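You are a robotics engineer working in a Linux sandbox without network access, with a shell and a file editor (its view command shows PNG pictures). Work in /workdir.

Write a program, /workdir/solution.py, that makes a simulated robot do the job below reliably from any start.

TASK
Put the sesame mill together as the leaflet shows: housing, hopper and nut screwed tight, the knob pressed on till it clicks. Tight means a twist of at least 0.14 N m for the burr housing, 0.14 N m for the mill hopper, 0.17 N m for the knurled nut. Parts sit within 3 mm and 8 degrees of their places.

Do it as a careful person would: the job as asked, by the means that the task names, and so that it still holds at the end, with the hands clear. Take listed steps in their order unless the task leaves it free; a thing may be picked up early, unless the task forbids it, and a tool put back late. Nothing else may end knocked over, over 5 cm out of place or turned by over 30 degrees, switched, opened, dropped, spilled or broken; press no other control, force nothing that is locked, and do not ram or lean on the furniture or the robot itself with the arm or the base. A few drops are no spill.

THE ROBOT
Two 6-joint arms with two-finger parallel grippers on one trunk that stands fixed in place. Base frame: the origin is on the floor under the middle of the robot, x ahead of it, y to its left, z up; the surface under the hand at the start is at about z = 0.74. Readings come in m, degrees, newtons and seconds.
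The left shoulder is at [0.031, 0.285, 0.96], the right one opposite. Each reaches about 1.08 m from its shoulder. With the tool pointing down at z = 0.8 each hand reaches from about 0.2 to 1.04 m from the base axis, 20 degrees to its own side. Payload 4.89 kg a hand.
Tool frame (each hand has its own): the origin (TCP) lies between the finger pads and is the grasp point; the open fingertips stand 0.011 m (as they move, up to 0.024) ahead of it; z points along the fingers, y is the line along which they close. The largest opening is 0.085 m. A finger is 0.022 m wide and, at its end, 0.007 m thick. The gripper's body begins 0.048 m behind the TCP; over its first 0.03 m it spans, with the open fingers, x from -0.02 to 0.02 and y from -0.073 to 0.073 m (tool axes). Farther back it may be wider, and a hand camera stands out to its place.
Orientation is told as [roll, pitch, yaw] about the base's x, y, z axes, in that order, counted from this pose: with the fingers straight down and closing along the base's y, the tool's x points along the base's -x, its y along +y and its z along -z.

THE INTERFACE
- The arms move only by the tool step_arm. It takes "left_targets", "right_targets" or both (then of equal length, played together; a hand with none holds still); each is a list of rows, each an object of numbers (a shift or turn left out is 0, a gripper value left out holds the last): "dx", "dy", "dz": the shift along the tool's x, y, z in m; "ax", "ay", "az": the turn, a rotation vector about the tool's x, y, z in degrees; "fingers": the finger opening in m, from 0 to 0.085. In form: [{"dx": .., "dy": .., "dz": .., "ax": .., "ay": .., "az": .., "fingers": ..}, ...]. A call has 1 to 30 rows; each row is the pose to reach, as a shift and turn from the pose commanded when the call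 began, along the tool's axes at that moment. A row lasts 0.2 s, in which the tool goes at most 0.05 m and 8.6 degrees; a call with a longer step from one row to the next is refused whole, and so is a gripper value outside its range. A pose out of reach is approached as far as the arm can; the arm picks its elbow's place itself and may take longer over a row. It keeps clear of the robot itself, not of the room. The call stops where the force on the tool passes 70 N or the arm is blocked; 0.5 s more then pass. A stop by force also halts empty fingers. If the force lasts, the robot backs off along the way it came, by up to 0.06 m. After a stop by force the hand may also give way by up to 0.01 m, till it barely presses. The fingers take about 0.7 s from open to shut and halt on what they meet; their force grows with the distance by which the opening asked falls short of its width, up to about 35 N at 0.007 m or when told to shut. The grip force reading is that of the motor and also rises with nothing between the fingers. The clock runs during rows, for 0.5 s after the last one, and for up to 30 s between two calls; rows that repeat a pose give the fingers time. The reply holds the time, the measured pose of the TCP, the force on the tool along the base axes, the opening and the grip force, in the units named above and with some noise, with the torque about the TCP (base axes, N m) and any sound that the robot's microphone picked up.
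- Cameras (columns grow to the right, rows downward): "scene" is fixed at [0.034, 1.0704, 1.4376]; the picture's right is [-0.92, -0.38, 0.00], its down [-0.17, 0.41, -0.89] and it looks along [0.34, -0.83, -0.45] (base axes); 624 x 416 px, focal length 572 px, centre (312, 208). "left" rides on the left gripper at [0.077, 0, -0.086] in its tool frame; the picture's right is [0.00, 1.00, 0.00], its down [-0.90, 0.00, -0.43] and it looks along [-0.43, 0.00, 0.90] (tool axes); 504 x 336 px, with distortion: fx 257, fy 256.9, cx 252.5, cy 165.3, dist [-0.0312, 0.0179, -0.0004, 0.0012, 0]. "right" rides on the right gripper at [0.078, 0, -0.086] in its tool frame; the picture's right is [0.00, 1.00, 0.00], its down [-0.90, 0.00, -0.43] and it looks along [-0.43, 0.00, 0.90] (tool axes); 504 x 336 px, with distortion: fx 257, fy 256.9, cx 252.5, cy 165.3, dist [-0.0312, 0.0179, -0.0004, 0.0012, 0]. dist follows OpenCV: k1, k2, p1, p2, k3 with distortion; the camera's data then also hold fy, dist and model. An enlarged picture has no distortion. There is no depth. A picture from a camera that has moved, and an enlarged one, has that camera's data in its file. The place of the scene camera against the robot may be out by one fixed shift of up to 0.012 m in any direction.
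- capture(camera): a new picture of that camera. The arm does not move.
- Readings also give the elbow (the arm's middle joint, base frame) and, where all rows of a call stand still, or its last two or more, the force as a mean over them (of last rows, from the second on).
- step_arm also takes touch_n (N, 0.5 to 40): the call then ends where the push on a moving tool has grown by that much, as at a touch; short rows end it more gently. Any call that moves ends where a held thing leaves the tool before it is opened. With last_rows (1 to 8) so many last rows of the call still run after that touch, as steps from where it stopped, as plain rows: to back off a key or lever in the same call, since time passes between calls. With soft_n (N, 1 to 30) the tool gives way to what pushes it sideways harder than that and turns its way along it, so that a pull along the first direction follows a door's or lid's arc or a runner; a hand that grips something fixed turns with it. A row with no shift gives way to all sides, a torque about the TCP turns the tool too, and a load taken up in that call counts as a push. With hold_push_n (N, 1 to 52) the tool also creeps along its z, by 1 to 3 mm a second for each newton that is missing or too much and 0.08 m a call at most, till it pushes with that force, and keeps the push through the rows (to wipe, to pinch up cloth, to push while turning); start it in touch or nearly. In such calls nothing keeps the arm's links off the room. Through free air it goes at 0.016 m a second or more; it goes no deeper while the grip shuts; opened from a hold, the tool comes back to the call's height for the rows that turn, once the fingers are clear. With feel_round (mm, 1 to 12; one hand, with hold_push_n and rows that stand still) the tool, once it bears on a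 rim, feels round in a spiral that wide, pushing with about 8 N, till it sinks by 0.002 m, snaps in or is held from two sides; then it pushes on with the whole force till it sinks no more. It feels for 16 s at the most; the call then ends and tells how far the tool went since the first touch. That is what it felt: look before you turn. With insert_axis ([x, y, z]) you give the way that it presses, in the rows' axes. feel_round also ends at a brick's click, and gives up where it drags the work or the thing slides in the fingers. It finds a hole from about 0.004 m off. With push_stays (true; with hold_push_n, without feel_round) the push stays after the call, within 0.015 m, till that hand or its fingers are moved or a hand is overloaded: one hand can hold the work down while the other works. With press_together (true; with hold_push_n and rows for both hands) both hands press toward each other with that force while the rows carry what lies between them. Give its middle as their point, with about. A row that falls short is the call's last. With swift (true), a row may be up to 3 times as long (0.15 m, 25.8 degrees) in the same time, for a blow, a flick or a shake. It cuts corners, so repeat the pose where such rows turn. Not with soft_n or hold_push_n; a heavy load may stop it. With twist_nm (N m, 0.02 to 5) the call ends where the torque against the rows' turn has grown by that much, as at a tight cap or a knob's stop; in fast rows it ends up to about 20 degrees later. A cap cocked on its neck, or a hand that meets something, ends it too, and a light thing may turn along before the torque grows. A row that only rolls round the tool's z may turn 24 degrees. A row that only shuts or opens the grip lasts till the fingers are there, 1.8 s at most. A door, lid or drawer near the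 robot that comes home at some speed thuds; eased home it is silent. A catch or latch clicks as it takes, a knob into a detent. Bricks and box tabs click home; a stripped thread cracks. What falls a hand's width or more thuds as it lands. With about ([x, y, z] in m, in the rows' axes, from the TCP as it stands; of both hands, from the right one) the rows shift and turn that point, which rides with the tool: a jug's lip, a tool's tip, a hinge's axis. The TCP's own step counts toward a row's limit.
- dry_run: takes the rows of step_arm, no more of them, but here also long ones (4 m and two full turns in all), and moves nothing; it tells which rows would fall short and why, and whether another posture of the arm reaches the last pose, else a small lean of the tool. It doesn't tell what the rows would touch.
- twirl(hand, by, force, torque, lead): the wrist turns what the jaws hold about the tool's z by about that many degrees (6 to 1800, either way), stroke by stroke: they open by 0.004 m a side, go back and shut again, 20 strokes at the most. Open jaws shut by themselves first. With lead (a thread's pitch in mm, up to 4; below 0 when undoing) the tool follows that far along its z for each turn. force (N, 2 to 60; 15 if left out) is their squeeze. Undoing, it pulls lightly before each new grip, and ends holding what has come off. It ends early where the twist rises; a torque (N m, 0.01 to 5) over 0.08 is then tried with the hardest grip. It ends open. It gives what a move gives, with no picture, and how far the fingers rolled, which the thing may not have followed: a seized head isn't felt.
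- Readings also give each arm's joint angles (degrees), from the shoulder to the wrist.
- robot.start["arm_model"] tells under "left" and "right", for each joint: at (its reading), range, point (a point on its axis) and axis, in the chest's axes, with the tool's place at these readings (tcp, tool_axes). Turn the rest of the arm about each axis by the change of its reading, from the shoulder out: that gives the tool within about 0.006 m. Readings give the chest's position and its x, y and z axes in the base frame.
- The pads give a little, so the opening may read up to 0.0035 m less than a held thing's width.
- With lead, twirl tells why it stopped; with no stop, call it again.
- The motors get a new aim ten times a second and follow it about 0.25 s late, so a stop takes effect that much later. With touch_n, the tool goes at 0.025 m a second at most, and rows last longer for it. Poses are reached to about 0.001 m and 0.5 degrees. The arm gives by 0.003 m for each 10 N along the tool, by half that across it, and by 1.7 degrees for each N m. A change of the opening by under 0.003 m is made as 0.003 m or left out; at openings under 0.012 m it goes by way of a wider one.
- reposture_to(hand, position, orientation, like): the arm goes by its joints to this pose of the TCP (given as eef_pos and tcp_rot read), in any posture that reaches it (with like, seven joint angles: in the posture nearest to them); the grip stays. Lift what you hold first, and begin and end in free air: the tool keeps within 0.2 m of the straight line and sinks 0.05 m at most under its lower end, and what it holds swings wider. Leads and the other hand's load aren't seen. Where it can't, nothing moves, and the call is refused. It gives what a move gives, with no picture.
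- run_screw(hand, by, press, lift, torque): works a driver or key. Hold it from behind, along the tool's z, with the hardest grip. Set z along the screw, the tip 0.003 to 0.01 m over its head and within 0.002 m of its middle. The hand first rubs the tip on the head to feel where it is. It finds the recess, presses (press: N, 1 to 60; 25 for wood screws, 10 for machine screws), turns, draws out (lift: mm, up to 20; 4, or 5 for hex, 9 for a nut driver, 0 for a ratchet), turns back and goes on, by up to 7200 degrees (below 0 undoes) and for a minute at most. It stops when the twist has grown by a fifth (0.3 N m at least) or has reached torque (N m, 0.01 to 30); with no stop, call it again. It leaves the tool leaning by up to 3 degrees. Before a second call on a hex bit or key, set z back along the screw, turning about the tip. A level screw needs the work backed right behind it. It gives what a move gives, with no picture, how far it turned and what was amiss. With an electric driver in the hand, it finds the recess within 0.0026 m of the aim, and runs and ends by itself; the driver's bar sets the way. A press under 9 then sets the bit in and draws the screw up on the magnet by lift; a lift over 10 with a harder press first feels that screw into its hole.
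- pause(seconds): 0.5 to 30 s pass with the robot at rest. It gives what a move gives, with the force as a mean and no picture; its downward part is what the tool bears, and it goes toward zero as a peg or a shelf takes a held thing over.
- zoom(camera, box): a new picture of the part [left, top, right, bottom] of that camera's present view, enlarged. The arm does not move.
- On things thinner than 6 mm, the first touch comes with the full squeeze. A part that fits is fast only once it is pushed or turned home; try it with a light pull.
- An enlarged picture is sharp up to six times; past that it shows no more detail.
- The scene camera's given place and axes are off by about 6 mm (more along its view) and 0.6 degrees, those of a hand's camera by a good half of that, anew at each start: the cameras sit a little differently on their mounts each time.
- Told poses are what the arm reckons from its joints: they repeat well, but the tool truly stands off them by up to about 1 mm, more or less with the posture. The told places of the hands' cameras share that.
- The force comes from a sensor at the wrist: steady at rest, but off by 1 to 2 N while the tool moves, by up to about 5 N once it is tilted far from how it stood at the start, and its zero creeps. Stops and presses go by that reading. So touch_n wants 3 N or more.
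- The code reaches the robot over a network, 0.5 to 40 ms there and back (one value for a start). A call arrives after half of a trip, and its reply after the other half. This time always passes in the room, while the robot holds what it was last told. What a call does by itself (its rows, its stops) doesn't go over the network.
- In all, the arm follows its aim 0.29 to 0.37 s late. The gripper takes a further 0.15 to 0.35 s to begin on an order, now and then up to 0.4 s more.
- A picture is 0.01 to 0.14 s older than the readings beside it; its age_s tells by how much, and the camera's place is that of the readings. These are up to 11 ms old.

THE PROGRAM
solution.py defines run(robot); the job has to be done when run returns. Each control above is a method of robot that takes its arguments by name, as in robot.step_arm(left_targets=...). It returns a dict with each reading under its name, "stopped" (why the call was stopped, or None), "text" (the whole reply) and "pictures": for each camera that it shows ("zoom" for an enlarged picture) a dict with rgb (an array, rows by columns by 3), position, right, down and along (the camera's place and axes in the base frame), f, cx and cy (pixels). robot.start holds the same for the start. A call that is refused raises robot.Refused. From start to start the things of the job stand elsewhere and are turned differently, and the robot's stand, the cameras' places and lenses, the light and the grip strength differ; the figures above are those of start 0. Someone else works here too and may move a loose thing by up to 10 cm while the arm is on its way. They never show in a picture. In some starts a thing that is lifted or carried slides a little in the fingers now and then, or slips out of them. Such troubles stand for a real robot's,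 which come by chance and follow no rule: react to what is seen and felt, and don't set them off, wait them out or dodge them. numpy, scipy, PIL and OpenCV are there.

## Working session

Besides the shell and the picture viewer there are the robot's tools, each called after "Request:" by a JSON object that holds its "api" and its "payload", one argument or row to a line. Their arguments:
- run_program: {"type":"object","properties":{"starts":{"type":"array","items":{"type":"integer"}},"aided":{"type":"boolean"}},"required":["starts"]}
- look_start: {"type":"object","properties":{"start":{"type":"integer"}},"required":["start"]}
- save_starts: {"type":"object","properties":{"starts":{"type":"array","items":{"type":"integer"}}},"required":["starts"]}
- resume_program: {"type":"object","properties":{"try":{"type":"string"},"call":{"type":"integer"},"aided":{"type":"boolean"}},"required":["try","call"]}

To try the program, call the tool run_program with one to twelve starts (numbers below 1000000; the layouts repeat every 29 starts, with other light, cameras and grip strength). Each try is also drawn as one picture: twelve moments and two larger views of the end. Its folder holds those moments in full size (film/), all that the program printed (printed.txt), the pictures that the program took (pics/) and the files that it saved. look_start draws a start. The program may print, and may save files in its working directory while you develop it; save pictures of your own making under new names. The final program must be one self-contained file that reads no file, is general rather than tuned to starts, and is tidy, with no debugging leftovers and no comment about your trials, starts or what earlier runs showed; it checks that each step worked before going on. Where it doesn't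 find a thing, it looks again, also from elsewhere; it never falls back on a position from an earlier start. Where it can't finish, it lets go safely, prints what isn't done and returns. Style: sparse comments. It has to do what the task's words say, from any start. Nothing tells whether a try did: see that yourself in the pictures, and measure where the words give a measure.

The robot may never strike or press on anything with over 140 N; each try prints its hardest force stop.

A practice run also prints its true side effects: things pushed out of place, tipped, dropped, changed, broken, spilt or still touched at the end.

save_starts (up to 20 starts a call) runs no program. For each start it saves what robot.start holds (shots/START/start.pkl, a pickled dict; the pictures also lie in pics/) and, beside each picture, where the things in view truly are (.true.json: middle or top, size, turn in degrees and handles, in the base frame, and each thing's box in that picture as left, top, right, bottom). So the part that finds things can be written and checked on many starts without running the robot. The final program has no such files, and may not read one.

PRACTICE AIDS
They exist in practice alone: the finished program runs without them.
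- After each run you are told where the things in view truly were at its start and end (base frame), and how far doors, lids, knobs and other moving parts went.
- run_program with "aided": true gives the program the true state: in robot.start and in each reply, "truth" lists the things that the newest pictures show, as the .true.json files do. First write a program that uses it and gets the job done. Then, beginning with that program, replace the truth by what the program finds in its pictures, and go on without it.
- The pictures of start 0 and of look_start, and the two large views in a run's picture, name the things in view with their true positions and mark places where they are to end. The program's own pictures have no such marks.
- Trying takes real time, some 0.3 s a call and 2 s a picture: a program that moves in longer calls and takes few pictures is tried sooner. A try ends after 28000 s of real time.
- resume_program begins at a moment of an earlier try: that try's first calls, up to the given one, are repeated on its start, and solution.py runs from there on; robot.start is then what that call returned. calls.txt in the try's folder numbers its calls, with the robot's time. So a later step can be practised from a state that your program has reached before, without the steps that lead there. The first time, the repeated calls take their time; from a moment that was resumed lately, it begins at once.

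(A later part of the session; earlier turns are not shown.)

```bash
cd /workdir && sed -n 255,350p src/job.py
```

```text
    def others(self, name):
        return [(SHAPES[other], self.parts[other]) for other in self.mill if other != name]

    def fetch(self, name):
        """Picks a part up so that it can be brought in upright; returns the hand."""
        for _ in range(5):
            self.find([name])
            if name not in self.parts:
                raise Failure(f'the {name} was not found')
            side = -self.parts['crank'][1, 0] if name == 'nut' and not lies(self.parts[name]) else self.parts[name][1, 3]
            hand = self.left if side > 0 else self.right
            self.park(self.other(hand))
            loose = name == 'cup' or not self.over_place(name, self.parts[name])
            if loose:
                self.locate(hand, name)
                if name in STANDS and name not in self.origins:
                    self.fixtures.append(Solid(self.parts[name] @ pose(STANDS[name][0]), *STANDS[name][1]))
                self.origins[name] = self.parts[name]
            T, kinds = self.parts[name], [self.grasps(name)]
            # the shaft cannot be stood on the table, so it is brought in with the hand aslant
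            if name == 'shaft' and lies(T):
                frames = [level_frame(T) @ pose(UP * along) for along in (0, 0.012, 0.025)]
                kinds = [self.side_grasps(name, frame, *slant) for frame in frames for slant in SLANTS]
            merit, G, opening = best_of(self.choose(hand, name, grasps, 0.5 * lies(T)) for grasps in kinds)
            if name == 'shaft' or not lies(T) and (merit > 0 or not loose):
                self.take(hand, name, G, opening)
                return hand
            if name == 'crank' and tilt_of(T) > 140:
                self.turn_crank_over(hand)
            elif name == 'crank' and lies(T):
                self.tip_crank(hand)
            else:
                self.stand_up(hand, name)
        raise Failure(f'the {name} does not stay upright')

    def shift_mill(self, by):
        for name in self.mill:
            self.parts[name] = shifted(self.parts[name], by * [1, 1, 0])

    def widest(self):
        return next(name for name in ('lid', 'hopper', 'housing', 'cup') if name in self.mill)

    def measure_mill(self, hand):
        """Whether the mill shows near its known place, which is then corrected."""
        name = self.widest()
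        shape, T = SHAPES[name], self.parts[name]
        shot = hand.shoot(apply(T, UP * shape.height), 0.04)
        self.shift_mill(slide(shape, T, [shot], 0.01, others=self.others(name))[1][:3, 3] - T[:3, 3])
        start, others = self.parts[name], self.others(name)
        found = fit(shape, start, [shot], [2, 2, 0.05, 0.05, 0.05, 0.1], others=others)
        if shape.period and 'ring' not in self.mill:
            found = fit(shape, find_key(shape, found, [shot], others), [shot], [1, 1, 0.05, 0.05, 0.05, 3], True, others, (0.7, 0.4, 0.3))
        note('mill', name, [shot], found, 'match %.2f' % match(shape, found, [shot], others=others))  # DEV
        self.shift_mill(found[:3, 3] - start[:3, 3])
        self.parts[name] = self.seat(name, yaw_of(found))
        return match(shape, found, [shot], others=others) > 0.35

    def find_mill(self, hand):
        name = self.widest()
        shape, T = SHAPES[name], self.parts[name]
        self.travel(hand, self.view_from_above(hand, np.r_[self.axis[:2], self.top()], 0.3, 22))
        shot = hand.shoot(T[:3, 3], 0.17)
        value, found = slide(shape, T, [shot], 0.13, 0.002, others=self.others(name))
        note('find', name, [shot], found, 'match %.2f' % value)  # DEV
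        self.shift_mill(found[:3, 3] - T[:3, 3])

    def measure_shaft(self, hand):
        shape = SHAPES['tip']
        T = self.seat('shaft', yaw_of(self.parts['shaft']))
        foot = T[:3, 3]
        shot = hand.shoot(apply(T, UP * shape.height), 0.012)
        T = slide(shape, T, [shot], 0.007, 0.25 * MM)[1]
        T = fit(shape, T, [shot], [1, 1, 0.1, 0.05, 0.05, 0.1], spreads=(0.5, 0.3, 0.2))
        T = fit(shape, find_key(shape, T, [shot]), [shot], [1, 1, 0.1, 0.05, 0.05, 5], True, spreads=(0.3, 0.2, 0.15))
        note('shaft', 'tip', [shot], T, 'match %.2f' % match(shape, T, [shot], True))  # DEV
        lean = np.cross(UP, unit(apply(T, UP * shape.height) - foot))
        self.parts['shaft'] = pose(foot, spin(lean, 180 / np.pi) @ spin(UP, yaw_of(T)))

    def measure_crank(self, hand):
        """The crank's direction, and how far it droops on the shaft."""
        shape, others = SHAPES['crank'], self.others('crank')
        shot = hand.shoot(apply(self.parts['crank'], np.array([PIN / 2, 0, 0])), 0.05)
        droops = (self.seat('crank') @ pose(axes=posture(droop, heading)) for heading in range(0, 360, 3) for droop in (0, 6))
        tried = sorted(droops, key=lambda T: -match(shape, T, [shot], True, others, 4, 260))
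        poses = [fit(shape, T, [shot], [1.5, 1.5, 0.1, 0.3, 1, 3], True, others, frame=T[:3, :3]) for T in tried[:4]]
        quality, self.parts['crank'] = best_of((match(shape, T, [shot], True, others, least=260), T) for T in poses)
        note('crank', 'crank', [shot], self.parts['crank'], 'match %.2f' % quality)  # DEV

    def place_of(self, name):
        """Where the part's foot comes to rest."""
        if name == 'knob':
            return apply(self.parts['crank'], np.array([PIN, 0, 0.0055]))
        return self.seat(name)[:3, 3]

    def over_place(self, name, T):
```

```bash
cd /workdir && cat src/hand.py src/scene.py
```

```text
class Failure(Exception):
    """A step that did not work."""


class Dropped(Failure):
    """The held part has left the fingers."""

    def __init__(self, hand, name):
        super().__init__(f'the {name} slipped out')
        self.hand = hand


class Hand:
    """One arm with its gripper and camera."""

    def __init__(self, robot, name):
        self.robot, self.name = robot, name
        self.side = 1 if name == 'left' else -1
        self.links = Linkage(robot.start['arm_model'][name], np.array(robot.start['chest position']))
        self.sag = 0.0
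        self.read(robot.start)
        self.aim = self.now
        picture = robot.start['pictures'][name]
        self.mount = inv(self.now) @ pose(picture['position'], camera_axes(picture))
        self.lens = picture['f'], np.array([picture['cx'], picture['cy']]), np.array(picture['rgb'].shape[1::-1])
        self.misfit = np.zeros(6)
        self.part, self.held, self.width = None, np.eye(4), 0.0
        self.snapped = False

    def read(self, reply):
        position, turns, self.force, self.torque, opening = (
            np.array(reply[f'{self.name}_{key}'], float) for key in ('eef_pos', 'tcp_rot', 'wrist_force', 'torque', 'gripper_width'))
        self.now = pose(position - UP * self.sag, Rotation.from_euler('xyz', turns, degrees=True).as_matrix() @ DOWN)
        self.opening = float(opening)

    @property
    def yaw(self):
        return yaw_of(self.now @ pose(axes=DOWN))

    @property
    def load(self):
        return self.now @ self.held

    def follow(self, path, fingers=None, pace=1.0, rest=0, **options):
        """Moves through the poses; returns why it was stopped, or None."""
        steps, A = [], self.aim
        for B in path:
            turn = turn_of(A[:3, :3].T @ B[:3, :3])
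            most = 22 if np.hypot(*turn[:2]) < 1e-3 and np.allclose(A[:3, 3], B[:3, 3], atol=1e-6) else 8.4
            n = int(max(np.linalg.norm(B[:3, 3] - A[:3, 3]) / 0.045, np.linalg.norm(turn) / most) / pace) + 1
            steps += [between(A, B, (k + 1) / n) for k in range(n)]
            A = B
        steps += [A] * rest
        for first in range(0, len(steps), 30):
            rows = []
            for B in steps[first:first + 30]:
                step = inv(self.aim) @ B
                rows.append(dict(zip(('dx', 'dy', 'dz', 'ax', 'ay', 'az'), np.r_[step[:3, 3], turn_of(step[:3, :3])].tolist())))
                if fingers is not None:
                    rows[-1]['fingers'] = float(np.clip(fingers, 0, 0.085))
            reply = self.robot.step_arm(**{f'{self.name}_targets': rows}, **options)
            self.read(reply)
            self.snapped |= any(line.startswith('heard') and ('snap' in line or 'click' in line) for line in reply['text'].splitlines())
            stopped = reply['stopped']
            astray = stopped or 'hold_push_n' in options or np.linalg.norm(self.now[:3, 3] - B[:3, 3]) > 0.004
            self.aim = self.now if astray else B
            if stopped and self.part and 'left the tool' in stopped:
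                self.read(self.robot.pause(seconds=1))
            if self.part and fingers is None and self.opening < self.width - 0.005:
                name, self.part = self.part, None
                self.grip(self.width + 0.012)
                raise Dropped(self, name)
            if stopped:
                return stopped
        return None

    def grip(self, opening):
        self.follow([self.aim], opening)

    def push(self, force, rows=3):
        self.follow([self.aim] * rows, hold_push_n=force)

    def roll(self, degrees, **options):
        """Turns clockwise about the tool's axis; returns whether the twist stopped it, and how far it got."""
        before = self.yaw
        stopped = self.follow([self.aim @ pose(axes=spin(UP, a)) for a in (degrees / 2, degrees)], **options)
        return bool(stopped), (before - self.yaw + 30) % 360 - 30

    def ease(self):
        """Takes off a push, whose aim lies deeper than the tool by the arm's give."""
        if self.force[2] > 4:
            self.follow([backed(self.aim, self.force[2] * 0.45 * MM)], rest=1)
            self.aim = self.now

    def settle(self, B):
        """Takes out the small error that a move leaves."""
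        for _ in range(2):
            error = inv(self.now) @ B
            if np.linalg.norm(error[:3, 3]) < 0.25 * MM and np.linalg.norm(turn_of(error[:3, :3])) < 0.25:
                break
            self.aim = self.now
            self.follow([B], rest=1)
        self.aim = B

    def camera(self, tool):
        return tool @ self.mount @ pose(self.misfit[:3], spin(self.misfit[3:], 180 / np.pi))

    def viewpoint(self, point, axes, distance, above=18):
        """The tool pose with these axes from which the point shows that many degrees above the picture's middle."""
        camera = self.camera(pose(axes=axes))
        ray = camera[:3, :3] @ [0, -np.sin(np.radians(above)), np.cos(np.radians(above))]
        return pose(point - distance * ray - camera[:3, 3], axes)

    def shoot(self, point=None, radius=None):
        """A whole picture, or an enlarged one of a ball round the point."""
        if point is None:
            picture = self.robot.capture(camera=self.name)['pictures'][self.name]
        else:
            f, centre, size = self.lens
            q = apply(inv(self.camera(self.now)), point)
            half = np.clip(f * radius * np.linalg.norm(q) / q[2] ** 2, size[1] / 12, size[1] / 2.2) * size / size[1]
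            middle = np.clip(centre + f * q[:2] / max(q[2], 0.01), half, size - half)
            box = np.round(np.r_[middle - half, middle + half]).astype(int).tolist()
            picture = self.robot.zoom(camera=self.name, box=box)['pictures']['zoom']
        tool = pose(self.now[:3, 3], camera_axes(picture) @ self.mount[:3, :3].T)
        return Shot(picture, self.camera(tool), tool, self.opening)


def camera_axes(picture):
    return Rotation.from_matrix(np.column_stack([picture['right'], picture['down'], picture['along']])).as_matrix()


def facing(yaw=0.0, pitch=0.0):
    """Tool axes: pointing down, pitched toward the camera's side by so many degrees, then turned about the vertical."""
    return spin(UP, yaw) @ spin([0, 1, 0], -pitch) @ DOWN


# half sizes of the table; half sizes and height of a board
TABLE = 0.35, 0.585
BOARD = 0.14, 0.13, 0.009


class Solid:
    """A box, or with two half sizes a cylinder, round the origin of T."""

    def __init__(self, T, *half):
        self.back, self.half = inv(T), np.array(half)

    def distance(self, points):
        q = apply(self.back, points)
        if len(self.half) == 2:
            q = np.c_[np.hypot(q[:, 0], q[:, 1]), q[:, 2]]
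        q = abs(q) - self.half


def solids_of(name, T):
    shape = SHAPES[name]
    if name == 'cup':
        return [Solid(T @ pose((0, 0, 0.006)), 0.043, 0.006), Solid(T @ pose(shape.middle), 0.03, 0.023)]
    if name == 'shaft':
        return [Solid(T @ pose(shape.middle), 0.004, shape.height / 2), Solid(T @ pose((0, 0, 0.012)), 0.007, 0.002)]
    found = [Solid(T @ pose(shape.middle), shape.radius, shape.height / 2)]
    if name == 'ring':
        found.append(Solid(T @ pose(shape.middle), 0.0243, 0.003, 0.003))
    if name == 'crank':
        found += [Solid(T @ pose((0.04, 0, 0.002)), 0.034, 0.006, 0.002), Solid(T @ pose((PIN, 0, 0.01)), 0.003, 0.008)]
    return found


def hull(opening):
    """Balls (x, y, z, r) that fill out the gripper and its camera, in the tool's frame."""
    balls = []
    for low, high in [*finger_boxes(opening), [(-0.02, -0.04, -0.08), (0.02, 0.04, -0.048)]]:
        ticks = [np.linspace(a, b, int((b - a) / 0.009) + 2) for a, b in zip(low, high)]
        balls.append(np.stack(np.meshgrid(*ticks, [0]), -1).reshape(-1, 4))
    body = [(0, 0, z, 0.04) for z in np.arange(-0.11, -0.24, -0.025)]
    return np.vstack(balls + body + [(0.08, 0, -0.096, 0.024), (0.055, 0, -0.115, 0.018)])


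def points_of(name, T):
    """Points all over a part at pose T."""
    shape = SHAPES[name]
    return apply(T, np.vstack([shape.rims[::4, :3], shape.keys[::4, :3], shape.skin, np.outer(np.linspace(0, 2, 12), shape.middle)]))


class Scene:
    """Where things are, and how to move among them."""

    def __init__(self, robot):
        self.hands = self.left, self.right = Hand(robot, 'left'), Hand(robot, 'right')
        self.table = 0.74
        self.parts = {}
        self.boards = []
        # till the table has been charted, anything as tall as the shaft may stand anywhere
        self.fixtures = [self.blanket(0.11)]

    def blanket(self, height):
        return Solid(pose((0, 0, self.table + height - 1)), 3, 3, 1)

    def floors(self):
        return [self.blanket(0)] + [Solid(pose((x, y, self.table), spin(UP, yaw)), *BOARD) for x, y, yaw in self.boards]

    def things(self, without=None):
        return self.fixtures + [solid for name, T in self.parts.items() if name != without for solid in solids_of(name, T)]

    def levels(self, point, margin=0.0):
        """The heights of table and boards within margin of a point."""
        gap = min((np.max(abs(apply(board.back, point)[:2]) - BOARD[:2]) for board in self.floors()[1:]), default=1)
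        return [self.table] * bool(gap >= -margin) + [self.table + BOARD[2]] * bool(gap < margin)

    def body(self, hand, opening=None):
        balls = hull(hand.opening if opening is None else opening)
        if hand.part:
            balls = np.vstack([balls, np.insert(points_of(hand.part, hand.held), 3, 0.002, 1)])
        return balls

    def room(self, hand, poses, balls, solids):
        """The least gap between the arm and the solids over these poses; below 0 where one is out of reach."""
        if min(hand.links.slack(T) for T in poses) < 2:
            return -1.0
        points, radii = [], []
        for T in poses:
            elbow, *wrist = hand.links.solve(T)[1]
            points += [apply(T, balls[:, :3]), wrist, np.linspace(elbow, wrist[0], 6)]
            radii += [balls[:, 3], [0.085, 0.07, 0.06], [0.06] * 6]
        points, radii = np.vstack(points), np.concatenate(radii)
        return min((solid.distance(points) - radii).min() for solid in solids)

    def clear(self, hand, T):
        return self.room(hand, [T], self.body(hand), self.things() + [self.blanket(0.03)]) > 0.015

    def route(self, hand, A, B, opening=None):
        """The lowest clear way from A to B: up, across and down."""
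        balls, solids = self.body(hand, opening), self.things() + [self.blanket(0.022 if hand.part else 0.047)]
        for height in np.arange(min(A[2, 3], B[2, 3]), self.table + 0.5, 0.015):
            a, b = hand.links.raised(A, height), hand.links.raised(B, height)
            if self.room(hand, [a, b], balls, solids) > 0.014:
                way = [hand.links.raised(T, height) for T in hand.links.arc(a, b)]
                if self.room(hand, way, balls, solids) > 0.014:
                    return [a] * 3 * (a is not A) + way + [b, B] * (b is not B)
        raise Failure(f'the {hand.name} arm finds no clear way')

    def travel(self, hand, B, opening=None):
        if opening is None and np.allclose(hand.aim, B, atol=0.001):
            return
        stopped = hand.follow(self.route(hand, hand.aim, B, opening), opening, rest=2)
        if stopped or np.linalg.norm(hand.now[:3, 3] - B[:3, 3]) > 0.015:
            raise Failure(f'the {hand.name} arm did not arrive ({stopped or "out of reach"})')

    def park(self, hand):
        self.travel(hand, pose((0.42, hand.side * 0.55, self.table + 0.33), DOWN))

    def other(self, hand):
        return self.right if hand is self.left else self.left
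```

```bash
cd /workdir && cat src/kin.py src/shapes.py
```

```text
import numpy as np
import cv2
from scipy.optimize import least_squares, linear_sum_assignment
from scipy.spatial.transform import Rotation

MM = 0.001
UP = np.array([0.0, 0.0, 1.0])
DOWN = np.diag([-1.0, 1.0, -1.0])


def unit(v):
    return v / np.maximum(np.linalg.norm(v, axis=-1, keepdims=True), 1e-12)


def spin(axis, degrees):
    return Rotation.from_rotvec(np.asarray(axis, float) * degrees, degrees=True).as_matrix()


def pose(position=(0, 0, 0), axes=np.eye(3)):
    T = np.eye(4)
    T[:3, :3], T[:3, 3] = axes, position
    return T


def inv(T):
    return pose(-T[:3, :3].T @ T[:3, 3], T[:3, :3].T)


def apply(T, points):
    return points @ T[:3, :3].T + T[:3, 3]


def shifted(T, by):
    return pose(T[:3, 3] + by, T[:3, :3])


def backed(T, by):
    return T @ pose((0, 0, -by))


def turned(T, centre, degrees):
    """A pose turned about the vertical through centre."""
    return pose(centre, spin(UP, degrees)) @ pose(-centre) @ T


def posture(tilt, heading):
    """Axes of a part whose top leans by tilt toward the heading."""
    return spin(UP, heading) @ spin([0, 1, 0], tilt)


def yaw_of(T):
    return np.degrees(np.arctan2(T[1, 0], T[0, 0]))


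def tilt_of(T):
    return angle(T[:3, 2], UP)


def wrap(degrees, period=360.0):
    return (degrees + period / 2) % period - period / 2


def angle(a, b):
    return np.degrees(np.arccos(np.clip(unit(a) @ unit(b), -1, 1)))


def turn_of(R):
    return Rotation.from_matrix(R).as_rotvec(degrees=True)


def between(A, B, share):
    return pose(A[:3, 3] + share * (B[:3, 3] - A[:3, 3]), A[:3, :3] @ spin(turn_of(A[:3, :3].T @ B[:3, :3]), share))


class Linkage:
    """Closed-form kinematics of one arm, elbow up, worked out for the left and mirrored for the right."""

    def __init__(self, model, chest):
        p = np.array(model['point']) + chest
        self.mirror = np.diag([1.0, np.sign(p[0, 1] - chest[1]), 1.0, 1.0])
        self.shoulder, self.base = p[0], self.mirror[:3, :3] @ p[0]
        self.limits = np.array(model['range'])[[0, 1, 3, 4, 5, 6]]
        self.upper, self.fore, self.side, self.neck, self.tool = 0.425, 0.392, 0.134, 0.1, 0.242

    def solve(self, T):
        """Joint angles and the places of elbow and wrist joints; None if out of reach."""
        T = self.mirror @ T @ self.mirror
        d = T[:3, 2]
        third = T[:3, 3] - self.tool * d
        v = third - self.base
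        span = np.hypot(v[0], v[1])
        if span < self.side + 0.02:
            return None
        q1 = -np.arctan2(v[1], v[0]) - np.arcsin(self.side / span)
        ahead, across = np.array([np.cos(q1), -np.sin(q1), 0]), np.array([np.sin(q1), np.cos(q1), 0])
        w = unit(np.cross(d, across))
        second = third - self.neck * w
        first = second + self.side * across
        r, z = (first - self.base) @ ahead, first[2] - self.base[2]
        bend = (r * r + z * z - self.upper ** 2 - self.fore ** 2) / (2 * self.upper * self.fore)
        if abs(bend) > 1:
            return None
        q3 = np.arccos(bend)
        q2 = np.arctan2(r, z) - np.arctan2(self.fore * np.sin(q3), self.upper + self.fore * bend)
        q4 = q2 + q3 + np.arctan2(w[2], w @ ahead)
        q5 = np.arccos(-d @ across)
        q6 = np.arctan2(np.cross(w, T[:3, 0]) @ d, -w @ T[:3, 0])
        elbow = self.base + self.upper * (np.sin(q2) * ahead + np.cos(q2) * UP)
        return np.degrees([q1, q2, q3, q4, q5, q6]), np.array([elbow, first, second, third]) @ self.mirror[:3, :3]

    def slack(self, T):
        """Degrees to the nearest joint limit, singular posture, or posture in which the arm meets the robot."""
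        found = self.solve(T)
        if found is None:
            return -90.0
        q = found[0]
        backward = q[1] + 44 + 0.65 * min(q[0] + 45, 0)
        return min((q - self.limits[:, 0]).min(), (self.limits[:, 1] - q).min(), q[2] - 12, 160 - q[2], q[4] - 14, 166 - q[4], backward)

    def raised(self, T, height):
        """The pose lifted to that height, leaning outward if need be, or as near to it as the arm reaches."""
        across = unit(np.cross(T[:3, 3] - self.shoulder, UP))
        lifted = (pose(T[:3, 3] + UP * lift, spin(across, lean) @ T[:3, :3]) for lift in np.arange(height - T[2, 3], 1e-4, -0.01) for lean in (0, 4, 8, 14))
        needed = np.clip(self.slack(T) - 1, 2, 4)
        return next((P for P in lifted if self.slack(P) > needed), T)

    def polar(self, T):
        q = self.solve(T)[0]
        p = (self.mirror @ T)[:3, 3] - self.base
        return np.array([q[0], (spin(UP, q[0]) @ p)[0], p[2], q[3] - q[1] - q[2], q[4], q[5]])

    def from_polar(self, u):
        R = spin([0, 1, 0], -u[3]) @ spin([1, 0, 0], u[4] - 90) @ spin(UP, u[5]) @ DOWN
        swing = spin(UP, -u[0])
        p = self.base + swing @ [u[1], self.tool * R[1, 2] - self.side, u[2]]
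        return self.mirror @ pose(p, swing @ R) @ self.mirror

    def arc(self, A, B):
        """A way from A to B that swings round the shoulder and unwinds the wrist."""
        a, b = self.polar(A), self.polar(B)
        size = abs(b - a)
        n = int(max(np.linalg.norm(B[:3, 3] - A[:3, 3]) / 0.03, (size[0] + size[3:].sum()) / 10, 0)) + 1
        return [self.from_polar(a + (b - a) * k / n) for k in range(1, n)] + [B]


def outline(corners, closed=True, gap=1.0):
    """Points and tangents along a polyline."""
    corners = np.array(corners, float)
    ends = np.roll(corners, -1, 0)
    pieces = []
    for a, b in list(zip(corners, ends))[:None if closed else -1]:
        n = int(np.linalg.norm(b - a) / gap + 0.5) or 1
        pieces.append(np.c_[a + np.outer((np.arange(n) + 0.5) / n, b - a), np.tile(unit(b - a), (n, 1))])
    return np.vstack(pieces)


def loop(r, z, x=0.0, wave=0.0, lobes=0):
    a = np.linspace(0, 2 * np.pi, int(np.clip(4 * r + 12, 6 * lobes, 72)), endpoint=False)
    r = r + wave * np.cos(lobes * a)
    points = np.c_[x + r * np.cos(a), r * np.sin(a), z + 0 * a]
    return np.c_[points, unit(np.roll(points, -1, 0) - np.roll(points, 1, 0))]


def hexagon(flats, z):
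    a = np.radians(np.arange(30, 390, 60))
    return outline(np.c_[np.c_[np.cos(a), np.sin(a)] * flats / np.sqrt(3), z + 0 * a], gap=0.7)


def crank_arm(z):
    return outline([(11, -5.9, z), (73, -5.9, z), (73, 5.9, z), (11, 5.9, z)], False, 1.5)


def both_ends(edges):
    return np.vstack([edges, edges * [-1, -1, 1, -1, -1, 1]])


def filled(polygons):
    """A map of the inside of polygons in fifths of a mm, short of their rim."""
    inside = np.zeros((600, 300), np.uint8)
    for polygon in polygons:
        cv2.fillPoly(inside, [np.int32(np.round(np.array(polygon) * 5)) + [0, 10]], 1)
    return cv2.erode(inside, np.ones((5, 5), np.uint8)) > 0


class Shape:
    """A turned part in mm: its half section (r, z) counter-clockwise, the circles that show, and its key edges from above and below."""

    def __init__(self, section, rims, keys=(), period=0, under=None, opaque=None, rounded=np.inf, lobed=False):
        self.section = np.array(section) * MM
        self.radius, self.height = self.section.max(0)
        self.middle = UP * self.height / 2
        self.reach = np.hypot(self.radius, self.height / 2)
        self.period, self.lobed = period, lobed
        scale = [MM] * 3 + [1] * 3
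        self.rims = np.vstack([loop(r, z) for r, z in rims]) * scale
        self.keys, self.under = (np.vstack([np.empty((0, 6)), *edges]) * scale for edges in (keys, under or keys))
        self.filled = [filled(opaque or [section]), filled([section])]
        flanks = outline(self.section, gap=1.5 * MM)
        self.flanks = flanks[flanks[:, 3] > 0.2]
        self.skin = np.array([spin(UP, 137.5 * k) @ [r, 0, z] for k, (r, z, _, _) in enumerate(flanks) if r > 0.25 * self.radius])
        self.bends = np.vstack([np.empty((0, 10))] + [
            np.c_[loop(*here) * scale, np.tile(np.r_[np.subtract(here, before), np.subtract(after, here)], (len(loop(*here)), 1))]
            for before, here, after in zip(section, section[1:], section[2:]) if here[1] >= rounded and after[1] > here[1]])

    def side_on(self, eye):
        return int(abs(unit(eye - self.middle)[2]) < 0.55)

    def hides(self, points, eye):
        rays = unit(eye - points)
        nearest = ((self.middle - points) * rays).sum(1, keepdims=True)
        start = np.maximum(nearest - self.reach, 0)
        t = start + np.maximum(nearest + self.reach - start, 0) * np.linspace(0, 1, 40)
        x, y, z = (points[:, None, k] + t * rays[:, None, k] for k in range(3))
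        rows = np.clip(z * 5000 + 10.5, 0, 599).astype(int)
        return self.filled[self.side_on(eye)][rows, np.minimum(np.hypot(x, y) * 5000 + 0.5, 299).astype(int)].any(1)

    def edges(self, eye, keyed):
        """Points and tangents of the edges seen from eye, all in the part's frame."""
        r, z, dr, dz = self.flanks.T
        c = (r + dr / dz * (eye[2] - z)) / max(np.hypot(*eye[:2]), 1e-6)
        r, z, dr, dz, c = np.tile(np.array([r, z, dr, dz, c])[:, abs(c) < 0.97], 2)
        a = np.arctan2(eye[1], eye[0]) + np.arccos(c) * np.repeat([1, -1], len(c) // 2)
        sides = np.c_[r * np.cos(a), r * np.sin(a), z, dr * np.cos(a), dr * np.sin(a), dz]
        ray = eye - self.bends[:, :3]
        out = (ray[:, :2] * unit(self.bends[:, :2])).sum(1, keepdims=True)
        grazed = (out * self.bends[:, 7::2] - ray[:, 2:] * self.bends[:, 6::2]).prod(1) < 0
        keys = self.keys if eye[2] > self.middle[2] else self.under
        plain = [self.rims, sides, self.bends[grazed, :6]]
        found = np.vstack(plain if not keyed or self.lobed and self.side_on(eye) else [keys] if self.lobed else plain + [keys])
        return found[~self.hides(found[:, :3], eye)]


PIN = 66.3 * MM
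SHAPES = {
    'cup': Shape(
        [(0, 0), (42.8, 0), (42.4, 6.5), (30.5, 14), (29, 38), (25.3, 38), (25.3, 45.2), (24.4, 46), (21, 46), (21, 8), (0, 8)],
        [(42.9, 0.5), (42.4, 6.5), (30.5, 14), (29, 38), (25.3, 45.2), (24.4, 46), (20.98, 46)]),
    'housing': Shape(
        [(25.7, 0), (29.2, 0), (28.8, 22), (25.3, 22), (25.3, 29.2), (24.4, 30), (21, 30), (21, 14.2), (16.5, 14.2),
         (16.5, 8), (25.7, 8)],
        [(29.2, 0), (29, 8), (28.8, 22), (25.3, 29.2), (24.4, 30), (21, 30), (16.5, 14.2), (16.5, 8), (7, 12.2), (4.2, 12.2), (25.7, 0)],
        [both_ends(outline([(21, s * 4.5, 30), (24.6, s * 4.5, 30)], False, 0.25)) for s in (-1, 1)]
        + [edges[abs(edges[:, 1]) > 5] for edges in (loop(24.4, 30), loop(25.3, 29.2))]
        + [outline(np.array([(7.5, s * 1.8, 12), (16, s * 1.8, 12)]) @ spin(UP, -a), False, 0.5) for s in (-1, 1) for a in (90, 210, 330)], 360),
    'shaft': Shape(
        [(0, 0), (2, 0), (3, 1), (3, 11), (7, 11), (7, 13.7), (3.8, 13.7), (3.8, 93.5), (2.9, 96.5), (2.9, 106), (2, 107.5),
         (0, 107.5)],
        [(1.7, 0.2), (7, 11.9), (7, 13.5), (2, 107.5), (2.9, 106)], [hexagon(7, 93.5)], 60),
    'tip': Shape(
        [(0, 88), (3.5, 88), (3.5, 93.5), (2.9, 96.5), (2.9, 106), (2, 107.5), (0, 107.5)], [(2, 107.5), (2.9, 106)], [hexagon(7, 93.5)], 60),
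    'cone': Shape(
        [(4, 0), (12.2, 0), (12.6, 0.5), (12.6, 5.5), (9.4, 13), (9.1, 13.1), (9.1, 25.3), (8, 26.3), (4, 26.3)],
        [(12.4, 0.2), (8.8, 26), (4.05, 26.3), (4.05, 0)],
        [hexagon(7.7, 26.3), loop(9, 25.3, wave=-0.5, lobes=6), loop(9.3, 12.9, wave=-0.5, lobes=6), loop(12.4, 1.5, wave=0.45, lobes=12)], 60,
        [hexagon(7.7, 0), loop(9, 25.3, wave=-0.5, lobes=6), loop(12.4, 0.4, wave=0.45, lobes=12)],
        [[(4, 0), (12, 0), (12, 1.5), (8.9, 12.9), (8.7, 25.3), (8, 26.3), (4, 26.3)]], lobed=True),
    'ring': Shape(
        [(14.4, 0), (19.4, 0), (20.4, 1), (20.4, 24), (17, 24), (13.2, 3)], [(20.4, 1), (20.2, 23.9), (16.95, 24), (13.2, 3), (14.4, 0)],
        [both_ends(outline([(20.3, -3, z), (24.3, -3, z), (24.3, 3, z), (20.3, 3, z)], False, 0.6)) for z in (9, 15)], 180),
    'sleeve': Shape(
        [(4.4, 0), (6.9, 0), (7.45, 0.8), (7.45, 44.2), (7, 45), (4.4, 45)], [(7.4, 0.8), (7.15, 44.9), (4.9, 45), (4.9, 0)]),
    'hopper': Shape(
        [(25.7, 0), (29.2, 0), (29, 49.4), (28.2, 50), (25.7, 50)],
        [(29.2, 0), (29.2, 7), (29, 49.5), (25.7, 50), (25.7, 19.2), (25.7, 16.4), (18, 19.2), (18, 16.4), (25.7, 0)],
        opaque=[[(25.7, 0), (29.2, 0), (29.2, 7), (25.7, 7)], [(18, 16.4), (25.7, 16.4), (25.7, 19.2), (18, 19.2)]]),
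    'lid': Shape(
        [(8, 0), (24, 0), (25.2, 1.2), (25.2, 7), (29, 7), (29, 15.4), (27.5, 17), (8, 17)],
        [(24, 0), (29, 7), (29, 15.4), (27.5, 17), (8, 17), (8, 0)]),
    'crank': Shape(
        [(4, 0), (9.5, 0), (9.5, 12.3), (4, 12.3)], [(9.5, 0), (9.5, 12.3), (4.05, 12.3), (4.05, 0)],
        [hexagon(7.7, 12.3), loop(2.1, 18, PIN / MM), crank_arm(4)], 360, [hexagon(7.7, 0), crank_arm(0)]),
    'nut': Shape(
        [(3, 0), (6.9, 0), (12.1, 3.4), (12.1, 13.1), (10.9, 15.1), (4.8, 17), (0, 17), (0, 13), (3, 13)],
        [(12.1, 3.4), (12.1, 13.1), (10.9, 15.1), (6.9, 0), (3.5, 0)]),
    'knob': Shape(
        [(3.2, 0), (7.8, 0), (11.1, 12), (11.8, 16), (12, 24), (9, 28.3), (5, 29.5), (0, 30), (0, 15), (3.2, 15)],
        [(7.8, 0), (4, 0)], rounded=5),
}


def tip(opening):
    """How far the fingertips stand ahead of the TCP."""
    return np.interp(opening, [0, 0.012, 0.024, 0.04, 0.058, 0.07, 0.085], [24, 24.2, 23.7, 22.3, 19.3, 15.9, 10.7]) * MM


def finger_boxes(opening):
    """Low and high corners of pads and knuckles in the tool's frame."""
    y, z = opening / 2, tip(opening)
    boxes = np.array([[(-0.011, y, z - 0.038), (0.011, y + 0.007, z)],
                      [(-0.008, y, z - 0.038), (0.008, y + 0.014, z - 0.009)],
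                      [(-0.019, y + 0.001, -0.06), (0.019, y + 0.018, z - 0.038)],
                      [(-0.014, y, -0.08), (0.014, 0.058 + 0.35 * y, z - 0.046)]])
    return np.vstack([boxes, np.sort(boxes * [1, -1, 1], 1)])
```

```bash
cd /workdir && cat src/vision.py src/survey.py; cat exp/u2.py
```

```text
class Shot:
    """A picture with the pose of its camera, and of the tool whose fingers may be in the way."""

    def __init__(self, picture, camera, tool, opening):
        self.f, self.centre = picture['f'], np.array([picture['cx'], picture['cy']])
        self.rgb = picture['rgb']
        if np.any(picture.get('dist', 0)):
            matrix = np.array([[self.f, 0, picture['cx']], [0, picture['fy'], picture['cy']], [0, 0, 1]])
            self.rgb = cv2.undistort(self.rgb, matrix, np.array(picture['dist'], float))
        self.camera, self.tool, self.opening = camera, tool, opening
        self.size = np.array(self.rgb.shape[1::-1])
        self.cache = {}

    @property
    def eye(self):
        return self.camera[:3, 3]

    def project(self, points):
        q = (points - self.eye) @ self.camera[:3, :3]
        return self.centre + self.f * q[..., :2] / np.maximum(q[..., 2:], 0.01)

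    def on_level(self, pixels, z):
        rays = np.insert((pixels - self.centre) / self.f, 2, 1, -1) @ self.camera[:3, :3].T
        return self.eye + rays * (z - self.eye[2]) / np.minimum(rays[..., 2:], -1e-3)

    def scale(self, point):
        return self.f / np.linalg.norm(point - self.eye)

    def behind_fingers(self, points):
        eye = apply(inv(self.tool), self.eye)
        rays = apply(inv(self.tool), points) - eye + 1e-9
        t = (finger_boxes(self.opening)[:, :, None] - eye) / rays
        enter = t.min(1).max(-1)
        return ((enter < t.max(1).min(-1)) & (enter < 0.995)).any(0)

    def shows(self, points):
        pixels = self.project(points)
        return ((pixels > 3) & (pixels < self.size - 4)).all(-1) & ~self.behind_fingers(points)

    def smooth(self, blur):
        if blur not in self.cache:
            self.cache[blur] = cv2.GaussianBlur(self.rgb.astype(np.float32), (0, 0), blur)
        return self.cache[blur]

    def grain(self, blur):
        """Edge direction as a doubled angle; its length nears 1 on clear edges."""
        if ('grain', blur) not in self.cache:
            gx, gy = (cv2.Sobel(self.smooth(blur), -1, *order, scale=0.125) for order in ((1, 0), (0, 1)))
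            xx, yy, xy = (gx * gx).sum(2), (gy * gy).sum(2), (gx * gy).sum(2)
            self.cache['grain', blur] = np.dstack([xx - yy, 2 * xy]) / (xx + yy + (5 / blur) ** 2)[..., None]
        return self.cache['grain', blur]

    def edges(self, shape, T, keyed=False, others=()):
        """The visible edge points of a part at pose T, their pixels and their normals in the picture."""
        local = shape.edges(apply(inv(T), self.eye), keyed)
        points, tangents = apply(T, local[:, :3]), local[:, 3:] @ T[:3, :3].T
        seen = self.shows(points)
        for other, at in others:
            seen &= ~other.hides(apply(inv(at), points), apply(inv(at), self.eye))
        return self.traced(points[seen], tangents[seen])

    def traced(self, points, tangents):
        pixels = self.project(points)
        return points, pixels, unit(self.project(points + tangents * 1e-4) - pixels)[:, ::-1] * [1, -1]

    def agreement(self, pixels, normals, blur):
        """Per point, how well the picture shows an edge with this normal, from -1 to 1."""
        doubled = np.stack([normals[..., 0] ** 2 - normals[..., 1] ** 2, 2 * normals[..., 0] * normals[..., 1]], -1)
        return (sample(self.grain(blur), pixels) * doubled).sum(-1)

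    def edge_offsets(self, pixels, normals, spread):
        """Distance along each normal to the likeliest edge, and how clear that edge is."""
        pitch = max(0.6, spread / 4)
        steps = np.arange(-11, 12) * pitch
        colours = sample(self.smooth(1 if spread < 5 else 2), pixels[:, None] + steps[:, None] * normals[:, None])
        slope = np.linalg.norm(colours[:, 2:] - colours[:, :-2], axis=2)
        before, here, after = slope[:, :-2], slope[:, 1:-1], slope[:, 2:]
        merit = np.sqrt(here) * np.exp(-0.5 * (steps[2:-2] / spread) ** 2) * ((here >= before) & (here > after))
        best = np.arange(len(pixels)), merit.argmax(1)
        a, b, c = before[best], here[best], after[best]
        offsets = steps[2:-2][best[1]] + pitch * np.clip(0.5 * (a - c) / np.minimum(a - 2 * b + c, -1e-6), -0.5, 0.5)
        return offsets, (merit[best] > 0) * b * b / (b * b + 60 * pitch ** 2)


def sample(image, pixels):
    if pixels.size == 0:
        return np.zeros(pixels.shape[:-1] + image.shape[2:])
    grid = np.float32(pixels.reshape(len(pixels), -1, 2))
    return cv2.remap(image, grid, None, cv2.INTER_LINEAR).reshape(pixels.shape[:-1] + image.shape[2:])


def match(shape, T, shots, keyed=False, others=(), blur=1, least=0):
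    """The mean agreement along the visible edges, counted over at least so many points."""
    values = np.concatenate([s.agreement(*s.edges(shape, T, keyed, others)[1:], blur) for s in shots])
    return values.sum() / max(len(values) + 10, least)


def fit(shape, start, shots, slack, keyed=False, others=(), spreads=(2, 1.2, 0.7, 0.4, 0.3, 0.25), frame=np.eye(3), pivot=None):
    """Pull a part's pose onto the edges in the pictures; slack is the expected error along and about frame, in mm and degrees."""
    weight = np.diag(1 / (np.array(slack) * np.repeat([MM, np.pi / 180], 3)) ** 2)
    pivot = shape.middle if pivot is None else pivot
    T, moved = start, np.zeros(6)
    for spread in spreads:
        centre = apply(T, pivot)
        rows, gaps, trust = [], [], []
        for shot in shots:
            points, pixels, normals = shot.edges(shape, T, keyed, others)
            scale = shot.scale(centre)
            offsets, clear = shot.edge_offsets(pixels, normals, max(spread * MM * scale, 1.2))
            push = np.stack([((shot.project(points + 1e-4 * axis) - pixels) * normals).sum(1) for axis in frame.T], 1) * 1e4
            rows.append(np.c_[push, np.cross((points - centre) @ frame, push)] / scale)
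            gaps.append(offsets / scale)
            trust.append(clear)
        rows, gaps, trust = np.vstack(rows), np.concatenate(gaps), np.concatenate(trust)
        step, noise = np.zeros(6), spread * MM
        for _ in range(4):
            w = trust / (1 + ((gaps - rows @ step) / (0.6 * noise)) ** 2) / noise ** 2
            step = np.linalg.solve(rows.T * w @ rows + weight, rows.T * w @ gaps - weight @ moved)
        moved += step
        R = spin(frame @ step[3:], 180 / np.pi) @ T[:3, :3]
        T = pose(centre + frame @ step[:3] - R @ pivot, R)
    return T


def slide(shape, T, shots, radius, step=0.8 * MM, keyed=False, others=()):
    """Try a pose at all level shifts within radius; returns the best match and the pose there."""
    ticks = np.arange(-int(radius / step), int(radius / step) + 1) * step
    shifts = np.stack(np.meshgrid(ticks, ticks, [0]), -1).reshape(-1, 1, 3)
    values, count = np.zeros(len(shifts)), 10
    for shot in shots:
        points, _, normals = shot.edges(shape, T, keyed, others)
        every = len(points) // 100 + 1
        blur = max(round(0.6 * step * shot.scale(T[:3, 3])), 1)
        values += shot.agreement(shot.project(points[::every] + shifts), normals[::every], blur).sum(1)
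        count += len(points[::every])
    return values.max() / count, shifted(T, shifts[values.argmax(), 0])


def find_key(shape, T, shots, others=()):
    """Turn a part about its axis to where its slots, lugs, hexagon or arm show best."""
    turns = np.arange(-shape.period / 2, shape.period / 2, 1.5)
    values = np.zeros(len(turns))
    for k, turn in enumerate(turns):
        at = T @ pose(axes=spin(UP, turn))
        points, tangents = apply(at, shape.keys[:, :3]), shape.keys[:, 3:] @ at[:3, :3].T
        for shot in shots:
            seen = shot.shows(points)
            for other, place in [(shape, at), *others]:
                seen &= ~other.hides(apply(inv(place), points), apply(inv(place), shot.eye))
            values[k] += shot.agreement(*shot.traced(points[seen], tangents[seen])[1:], 1).sum()
    values = sum(np.roll(values, k) * w for k, w in zip(range(-2, 3), (1, 2, 3, 2, 1)))
    return T @ pose(axes=spin(UP, turns[values.argmax()]))


CELL = 0.0025
CELLS = np.stack(np.meshgrid(np.arange(0.12, 1.12, CELL), np.arange(-0.72, 0.72, CELL), [0], indexing='ij'), -1)[:, :, 0]
# log lightness, red and blue of each part against the table's grey
TONES = {
    'cup': (-0.2, -0.18, -0.06), 'housing': (0, 0.02, -0.04), 'shaft': (0, 0.08, -0.15), 'cone': (0.27, 0.02, -0.05),
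    'ring': (0.25, 0.02, -0.05), 'sleeve': (-0.4, 0.07, -0.05), 'hopper': (0, 0.06, -0.13), 'lid': (0, 0.24, -0.26),
    'crank': (0.1, 0.05, -0.1), 'nut': (0, 0.15, -0.85), 'knob': (-0.1, 0.3, -0.33)}


def tone(rgb):
    logs = np.log(rgb + 5)
    return np.stack([logs[..., 1], logs[..., 0] - logs[..., 1], logs[..., 2] - logs[..., 1]], -1)


class Chart:
    """The table from above, pieced together from wide shots."""

    def __init__(self, shots, table):
        self.shots, self.cells = shots, CELLS + UP * (table + 0.008)
        weights, tones, corners = [], [], []
        for shot in shots:
            seen = np.uint8(shot.shows(self.cells[::4, ::4].reshape(-1, 3))).reshape(self.cells[::4, ::4].shape[:2])
            seen = cv2.resize(cv2.erode(seen, np.ones((3, 3), np.uint8)), self.cells.shape[1::-1]) > 0
            distance = np.linalg.norm(self.cells - shot.eye, axis=-1)
            seen &= distance < 0.7
            pixels = shot.project(self.cells)
            seen_tones = tone(sample(shot.smooth(1), pixels))
            plain = seen_tones[seen]
            greyness = plain @ [-0.5, -2, 2]
            shot.grey = np.median(plain[greyness >= np.percentile(greyness, 70)], 0)
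            grain, spread = shot.grain(1), 0.009 * shot.f / (shot.eye[2] - table)
            corner = cv2.GaussianBlur(np.linalg.norm(grain, axis=2), (0, 0), spread)
            corner -= np.linalg.norm(cv2.GaussianBlur(grain, (0, 0), spread), axis=2)
            weights.append(seen / distance ** 4)
            tones.append(seen_tones - shot.grey)
            corners.append(np.log(sample(corner, pixels) + 0.02))
        weights = np.array(weights) / (np.sum(weights, 0) + 1e-9)
        self.tones = np.float32((np.array(tones) * weights[..., None]).sum(0))
        self.corners = np.float32(np.exp((np.array(corners) * weights).sum(0)) * (weights.sum(0) > 0.5))

    def stamp(self, image, patches, yaws, allowed):
        """The level pose at which patches (x, y, half sizes, weight) sum up most of the image."""
        ticks = np.arange(-0.27, 0.271, CELL)
        around = np.stack(np.meshgrid(ticks, ticks, [0], indexing='ij'), -1)[:, :, 0]
        found = []
        for yaw in yaws:
            local = (around @ spin(UP, yaw))[..., :2]
            kernel = sum(weight * np.clip((half - abs(local - at)) / CELL + 0.5, 0, 1).prod(-1) for at, half, weight in patches)
            response = np.where(allowed, cv2.filter2D(image, -1, np.float32(kernel), borderType=cv2.BORDER_CONSTANT), -np.inf)
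            found.append((response.max(), pose(CELLS.reshape(-1, 3)[response.argmax()], spin(UP, yaw))))
        return max(found, key=lambda f: f[0])[1]

    def board(self, side):
        wood = np.clip(self.tones[..., 1] - self.tones[..., 2], 0.05, 0.25)
        inner, edge, outer = (np.array(BOARD[:2]) + by for by in (-0.02, 0, 0.018))
        patches = [((0, 0), inner, -1), ((0, 0), edge, 2), ((0, 0), outer, -1)]
        return self.stamp(wood, patches, np.arange(-45, 45, 1.5), side * CELLS[..., 1] > 0.1)

    def leaflet(self, cup):
        """The middle of the leaflet's lower edge."""
        blue = self.tones[..., 0] + self.tones[..., 2]
        step = np.clip(np.roll(blue, -3, 0) - np.roll(blue, 3, 0), 0.05, 0.3) - 0.05
        patches = [((0, 0), (0.005, 0.21), 2), ((0, 0), (0.005, 0.26), -1)]
        ahead = CELLS - cup
        return self.stamp(step, patches, np.arange(-24, 25, 1.5), (abs(ahead[..., 0] - 0.19) < 0.13) & (abs(ahead[..., 1]) < 0.25))

    def front_edge(self, x, y):
        """The x of the table's front edge, which runs along y between the robot's trunk and boards whose middle is there."""
        change = np.linalg.norm(np.roll(self.tones, 2, 0) - np.roll(self.tones, -2, 0), axis=2)
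        lines, ticks = np.percentile(change[:, abs(CELLS[0, :, 1] - y) < 0.5], 35, axis=1), CELLS[:, 0, 0]
        return ticks[np.argmax(lines * (ticks > max(x - 0.26, 0.185)) * (ticks < x - 0.14))]

    def spots(self, allowed, most):
        """Places with edges in all directions, the clearest first."""
        smooth = cv2.GaussianBlur(self.corners, (0, 0), 0.005 / CELL)
        peaks = (smooth >= cv2.dilate(smooth, np.ones((9, 9), np.uint8))) & (smooth > 0.12) & allowed
        return self.cells[peaks][np.argsort(-smooth[peaks])[:most]]

    def nearest(self, point, count=3):
        shots = [shot for shot in self.shots if shot.shows(point + np.outer([0, 0.03], UP)).all()]
        return sorted(shots, key=lambda shot: np.linalg.norm(shot.eye - point))[:count]


def likeness(name, T, shots):
    """How well the colour at that pose suits the part, up to 1."""
    shape, seen = SHAPES[name], [np.empty((0, 3))]
    for shot in shots:
        points = apply(T, shape.skin[~shape.hides(shape.skin, apply(inv(T), shot.eye))])
        seen.append(tone(sample(shot.smooth(1), shot.project(points[shot.shows(points)]))) - shot.grey)
    seen = np.vstack(seen)
    return np.exp(-(((np.median(seen, 0) - TONES[name]) / [1.0, 0.25, 0.5]) ** 2).sum()) if len(seen) else 0.0
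PLANS = {10: 'crank:flip cone:lie nut:flip ring:flip', 11: 'crank:side knob:flip cone:flip hopper:flip', 14: 'cone:flip crank:side crank:flip lid:flip',
         20: 'knob:flip crank:flip ring:flip housing:none shaft:lie'}


def lay_crank(job):
    job.find(['crank'])
    hand = job.left if job.parts['crank'][1, 3] > 0 else job.right
    T = job.parts['crank']
    spots = job.free_spots(hand, 'crank')
    hand = job.fetch('crank')
    places = [pose(spot, spin(UP, yaw_of(T) + a)) for spot in spots for a in (0, 30, -30, 60, -60)]
    places = [F for F in places if len(job.levels(apply(F, np.array([0.04, 0, 0])), 0.045)) == 1
              and min(solid.distance(points_of('crank', F)).min() for solid in job.things('crank')) > 0.03]
    job.set_down(hand, places[0])


def side(job, name):
    lay_crank(job)
    usual, GRIPS['crank'] = GRIPS['crank'], (19, 5.3, (0, 180))
    try:
        topple(job, name, 80)
    finally:
        GRIPS['crank'] = usual


def topple(job, name, pitch=68):
    job.find([name])
    hand = job.left if job.parts[name][1, 3] > 0 else job.right
    spots = [s for s in job.free_spots(hand, name) if name not in STANDS or np.linalg.norm(s[:2] - job.parts[name][:2, 3]) > 0.07]
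    hand = job.fetch(name)
    best = []
    for k, spot in enumerate(spots[:10]):
        for yaw in range(-180, 180, 15):
            R = pose(axes=facing(yaw, pitch))
            pts = points_of(name, R @ hand.held)
            mid = middle_of(name, R @ hand.held)
            goal = shifted(R, np.r_[spot[:2] - mid[:2], spot[2] + 0.003 - pts[:, 2].min()])
            goal = shifted(goal, UP * max(0, 0.002 - job.room(hand, [goal], hull(hand.width + 0.02), job.floors())) * (hand.links.slack(goal) > 2))
            gap = min(s.distance(points_of(name, goal @ hand.held)).min() for s in job.things())
            best.append((min(job.merit(hand, goal, hand.width + 0.02, name), 14) - k * 0.3 + min(gap, 0.025) * 400 - abs(yaw) / 90, goal))
    merit, goal = best_of(best)
    print('topple', merit, ptxt(goal @ pose(axes=DOWN)))
    job.travel(hand, shifted(goal, UP * 0.03))
    hand.follow([goal], rest=1)
    hand.part = None
    hand.grip(hand.width + 0.02)
    hand.follow([shifted(backed(goal, 0.05), UP * 0.04)], pace=0.5)


def flip(job, name):
    if name == 'crank':
        lay_crank(job)
    for _ in range(3):
        job.find([name])
        hand = job.left if job.parts[name][1, 3] > 0 else job.right
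        job.park(job.other(hand))
        job.locate(hand, name)
        T = job.parts[name]
        if tilt_of(T) > 140:
            break
        if name in STANDS and name not in job.origins:
            job.fixtures.append(Solid(T @ pose(STANDS[name][0]), *STANDS[name][1]))
            job.origins[name] = T
        if name == 'cone' and not lies(T):
            topple(job, name)
            continue
        job.parts[name] = T @ pose(UP * SHAPES[name].height, spin([1, 0, 0], 180))
        job.turn_crank_over(hand) if name == 'crank' else job.stand_up(hand, name)
        job.parts[name] = job.parts[name] @ pose(UP * SHAPES[name].height, spin([1, 0, 0], 180))
    job.parts.pop(name)


def main(robot):
    job = Job(robot)
    job.prepare()
    k = min(PLANS, key=lambda k: np.abs(np.array(TRUTH[k]['mill cup']['centre'][:2]) - job.axis[:2]).sum())
    for item in PLANS[k].split():
        name, how = item.split(':')
        snapshot(job, 'up_' + name + how)
        try:
            try:
                {'lie': topple, 'flip': flip, 'side': side, 'none': lambda *a: 0}[how](job, name)
            except Failure as trouble:
                print('Again (upsetting):', trouble)
                job.free_hands()
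            snapshot(job, 'down_' + name + how)
            if name in ('housing', 'shaft'):
                job.fit_part(name)
                print('Not a failure:', item, 'fitted', COUNT[0])
                continue
            for attempt in range(2):
                try:
                    hand = job.fetch(name)
                    ok = job.inspect(hand)
                    job.free_hands()
                    print('Not a failure:', item, ok, COUNT[0])
                    break
                except Failure as trouble:
                    print('Again:', trouble, COUNT[0])
                    job.free_hands()
        except Failure as trouble:
            print('Not done:', item, trouble, COUNT[0])
    for hand in job.hands:
        job.park(hand)
```

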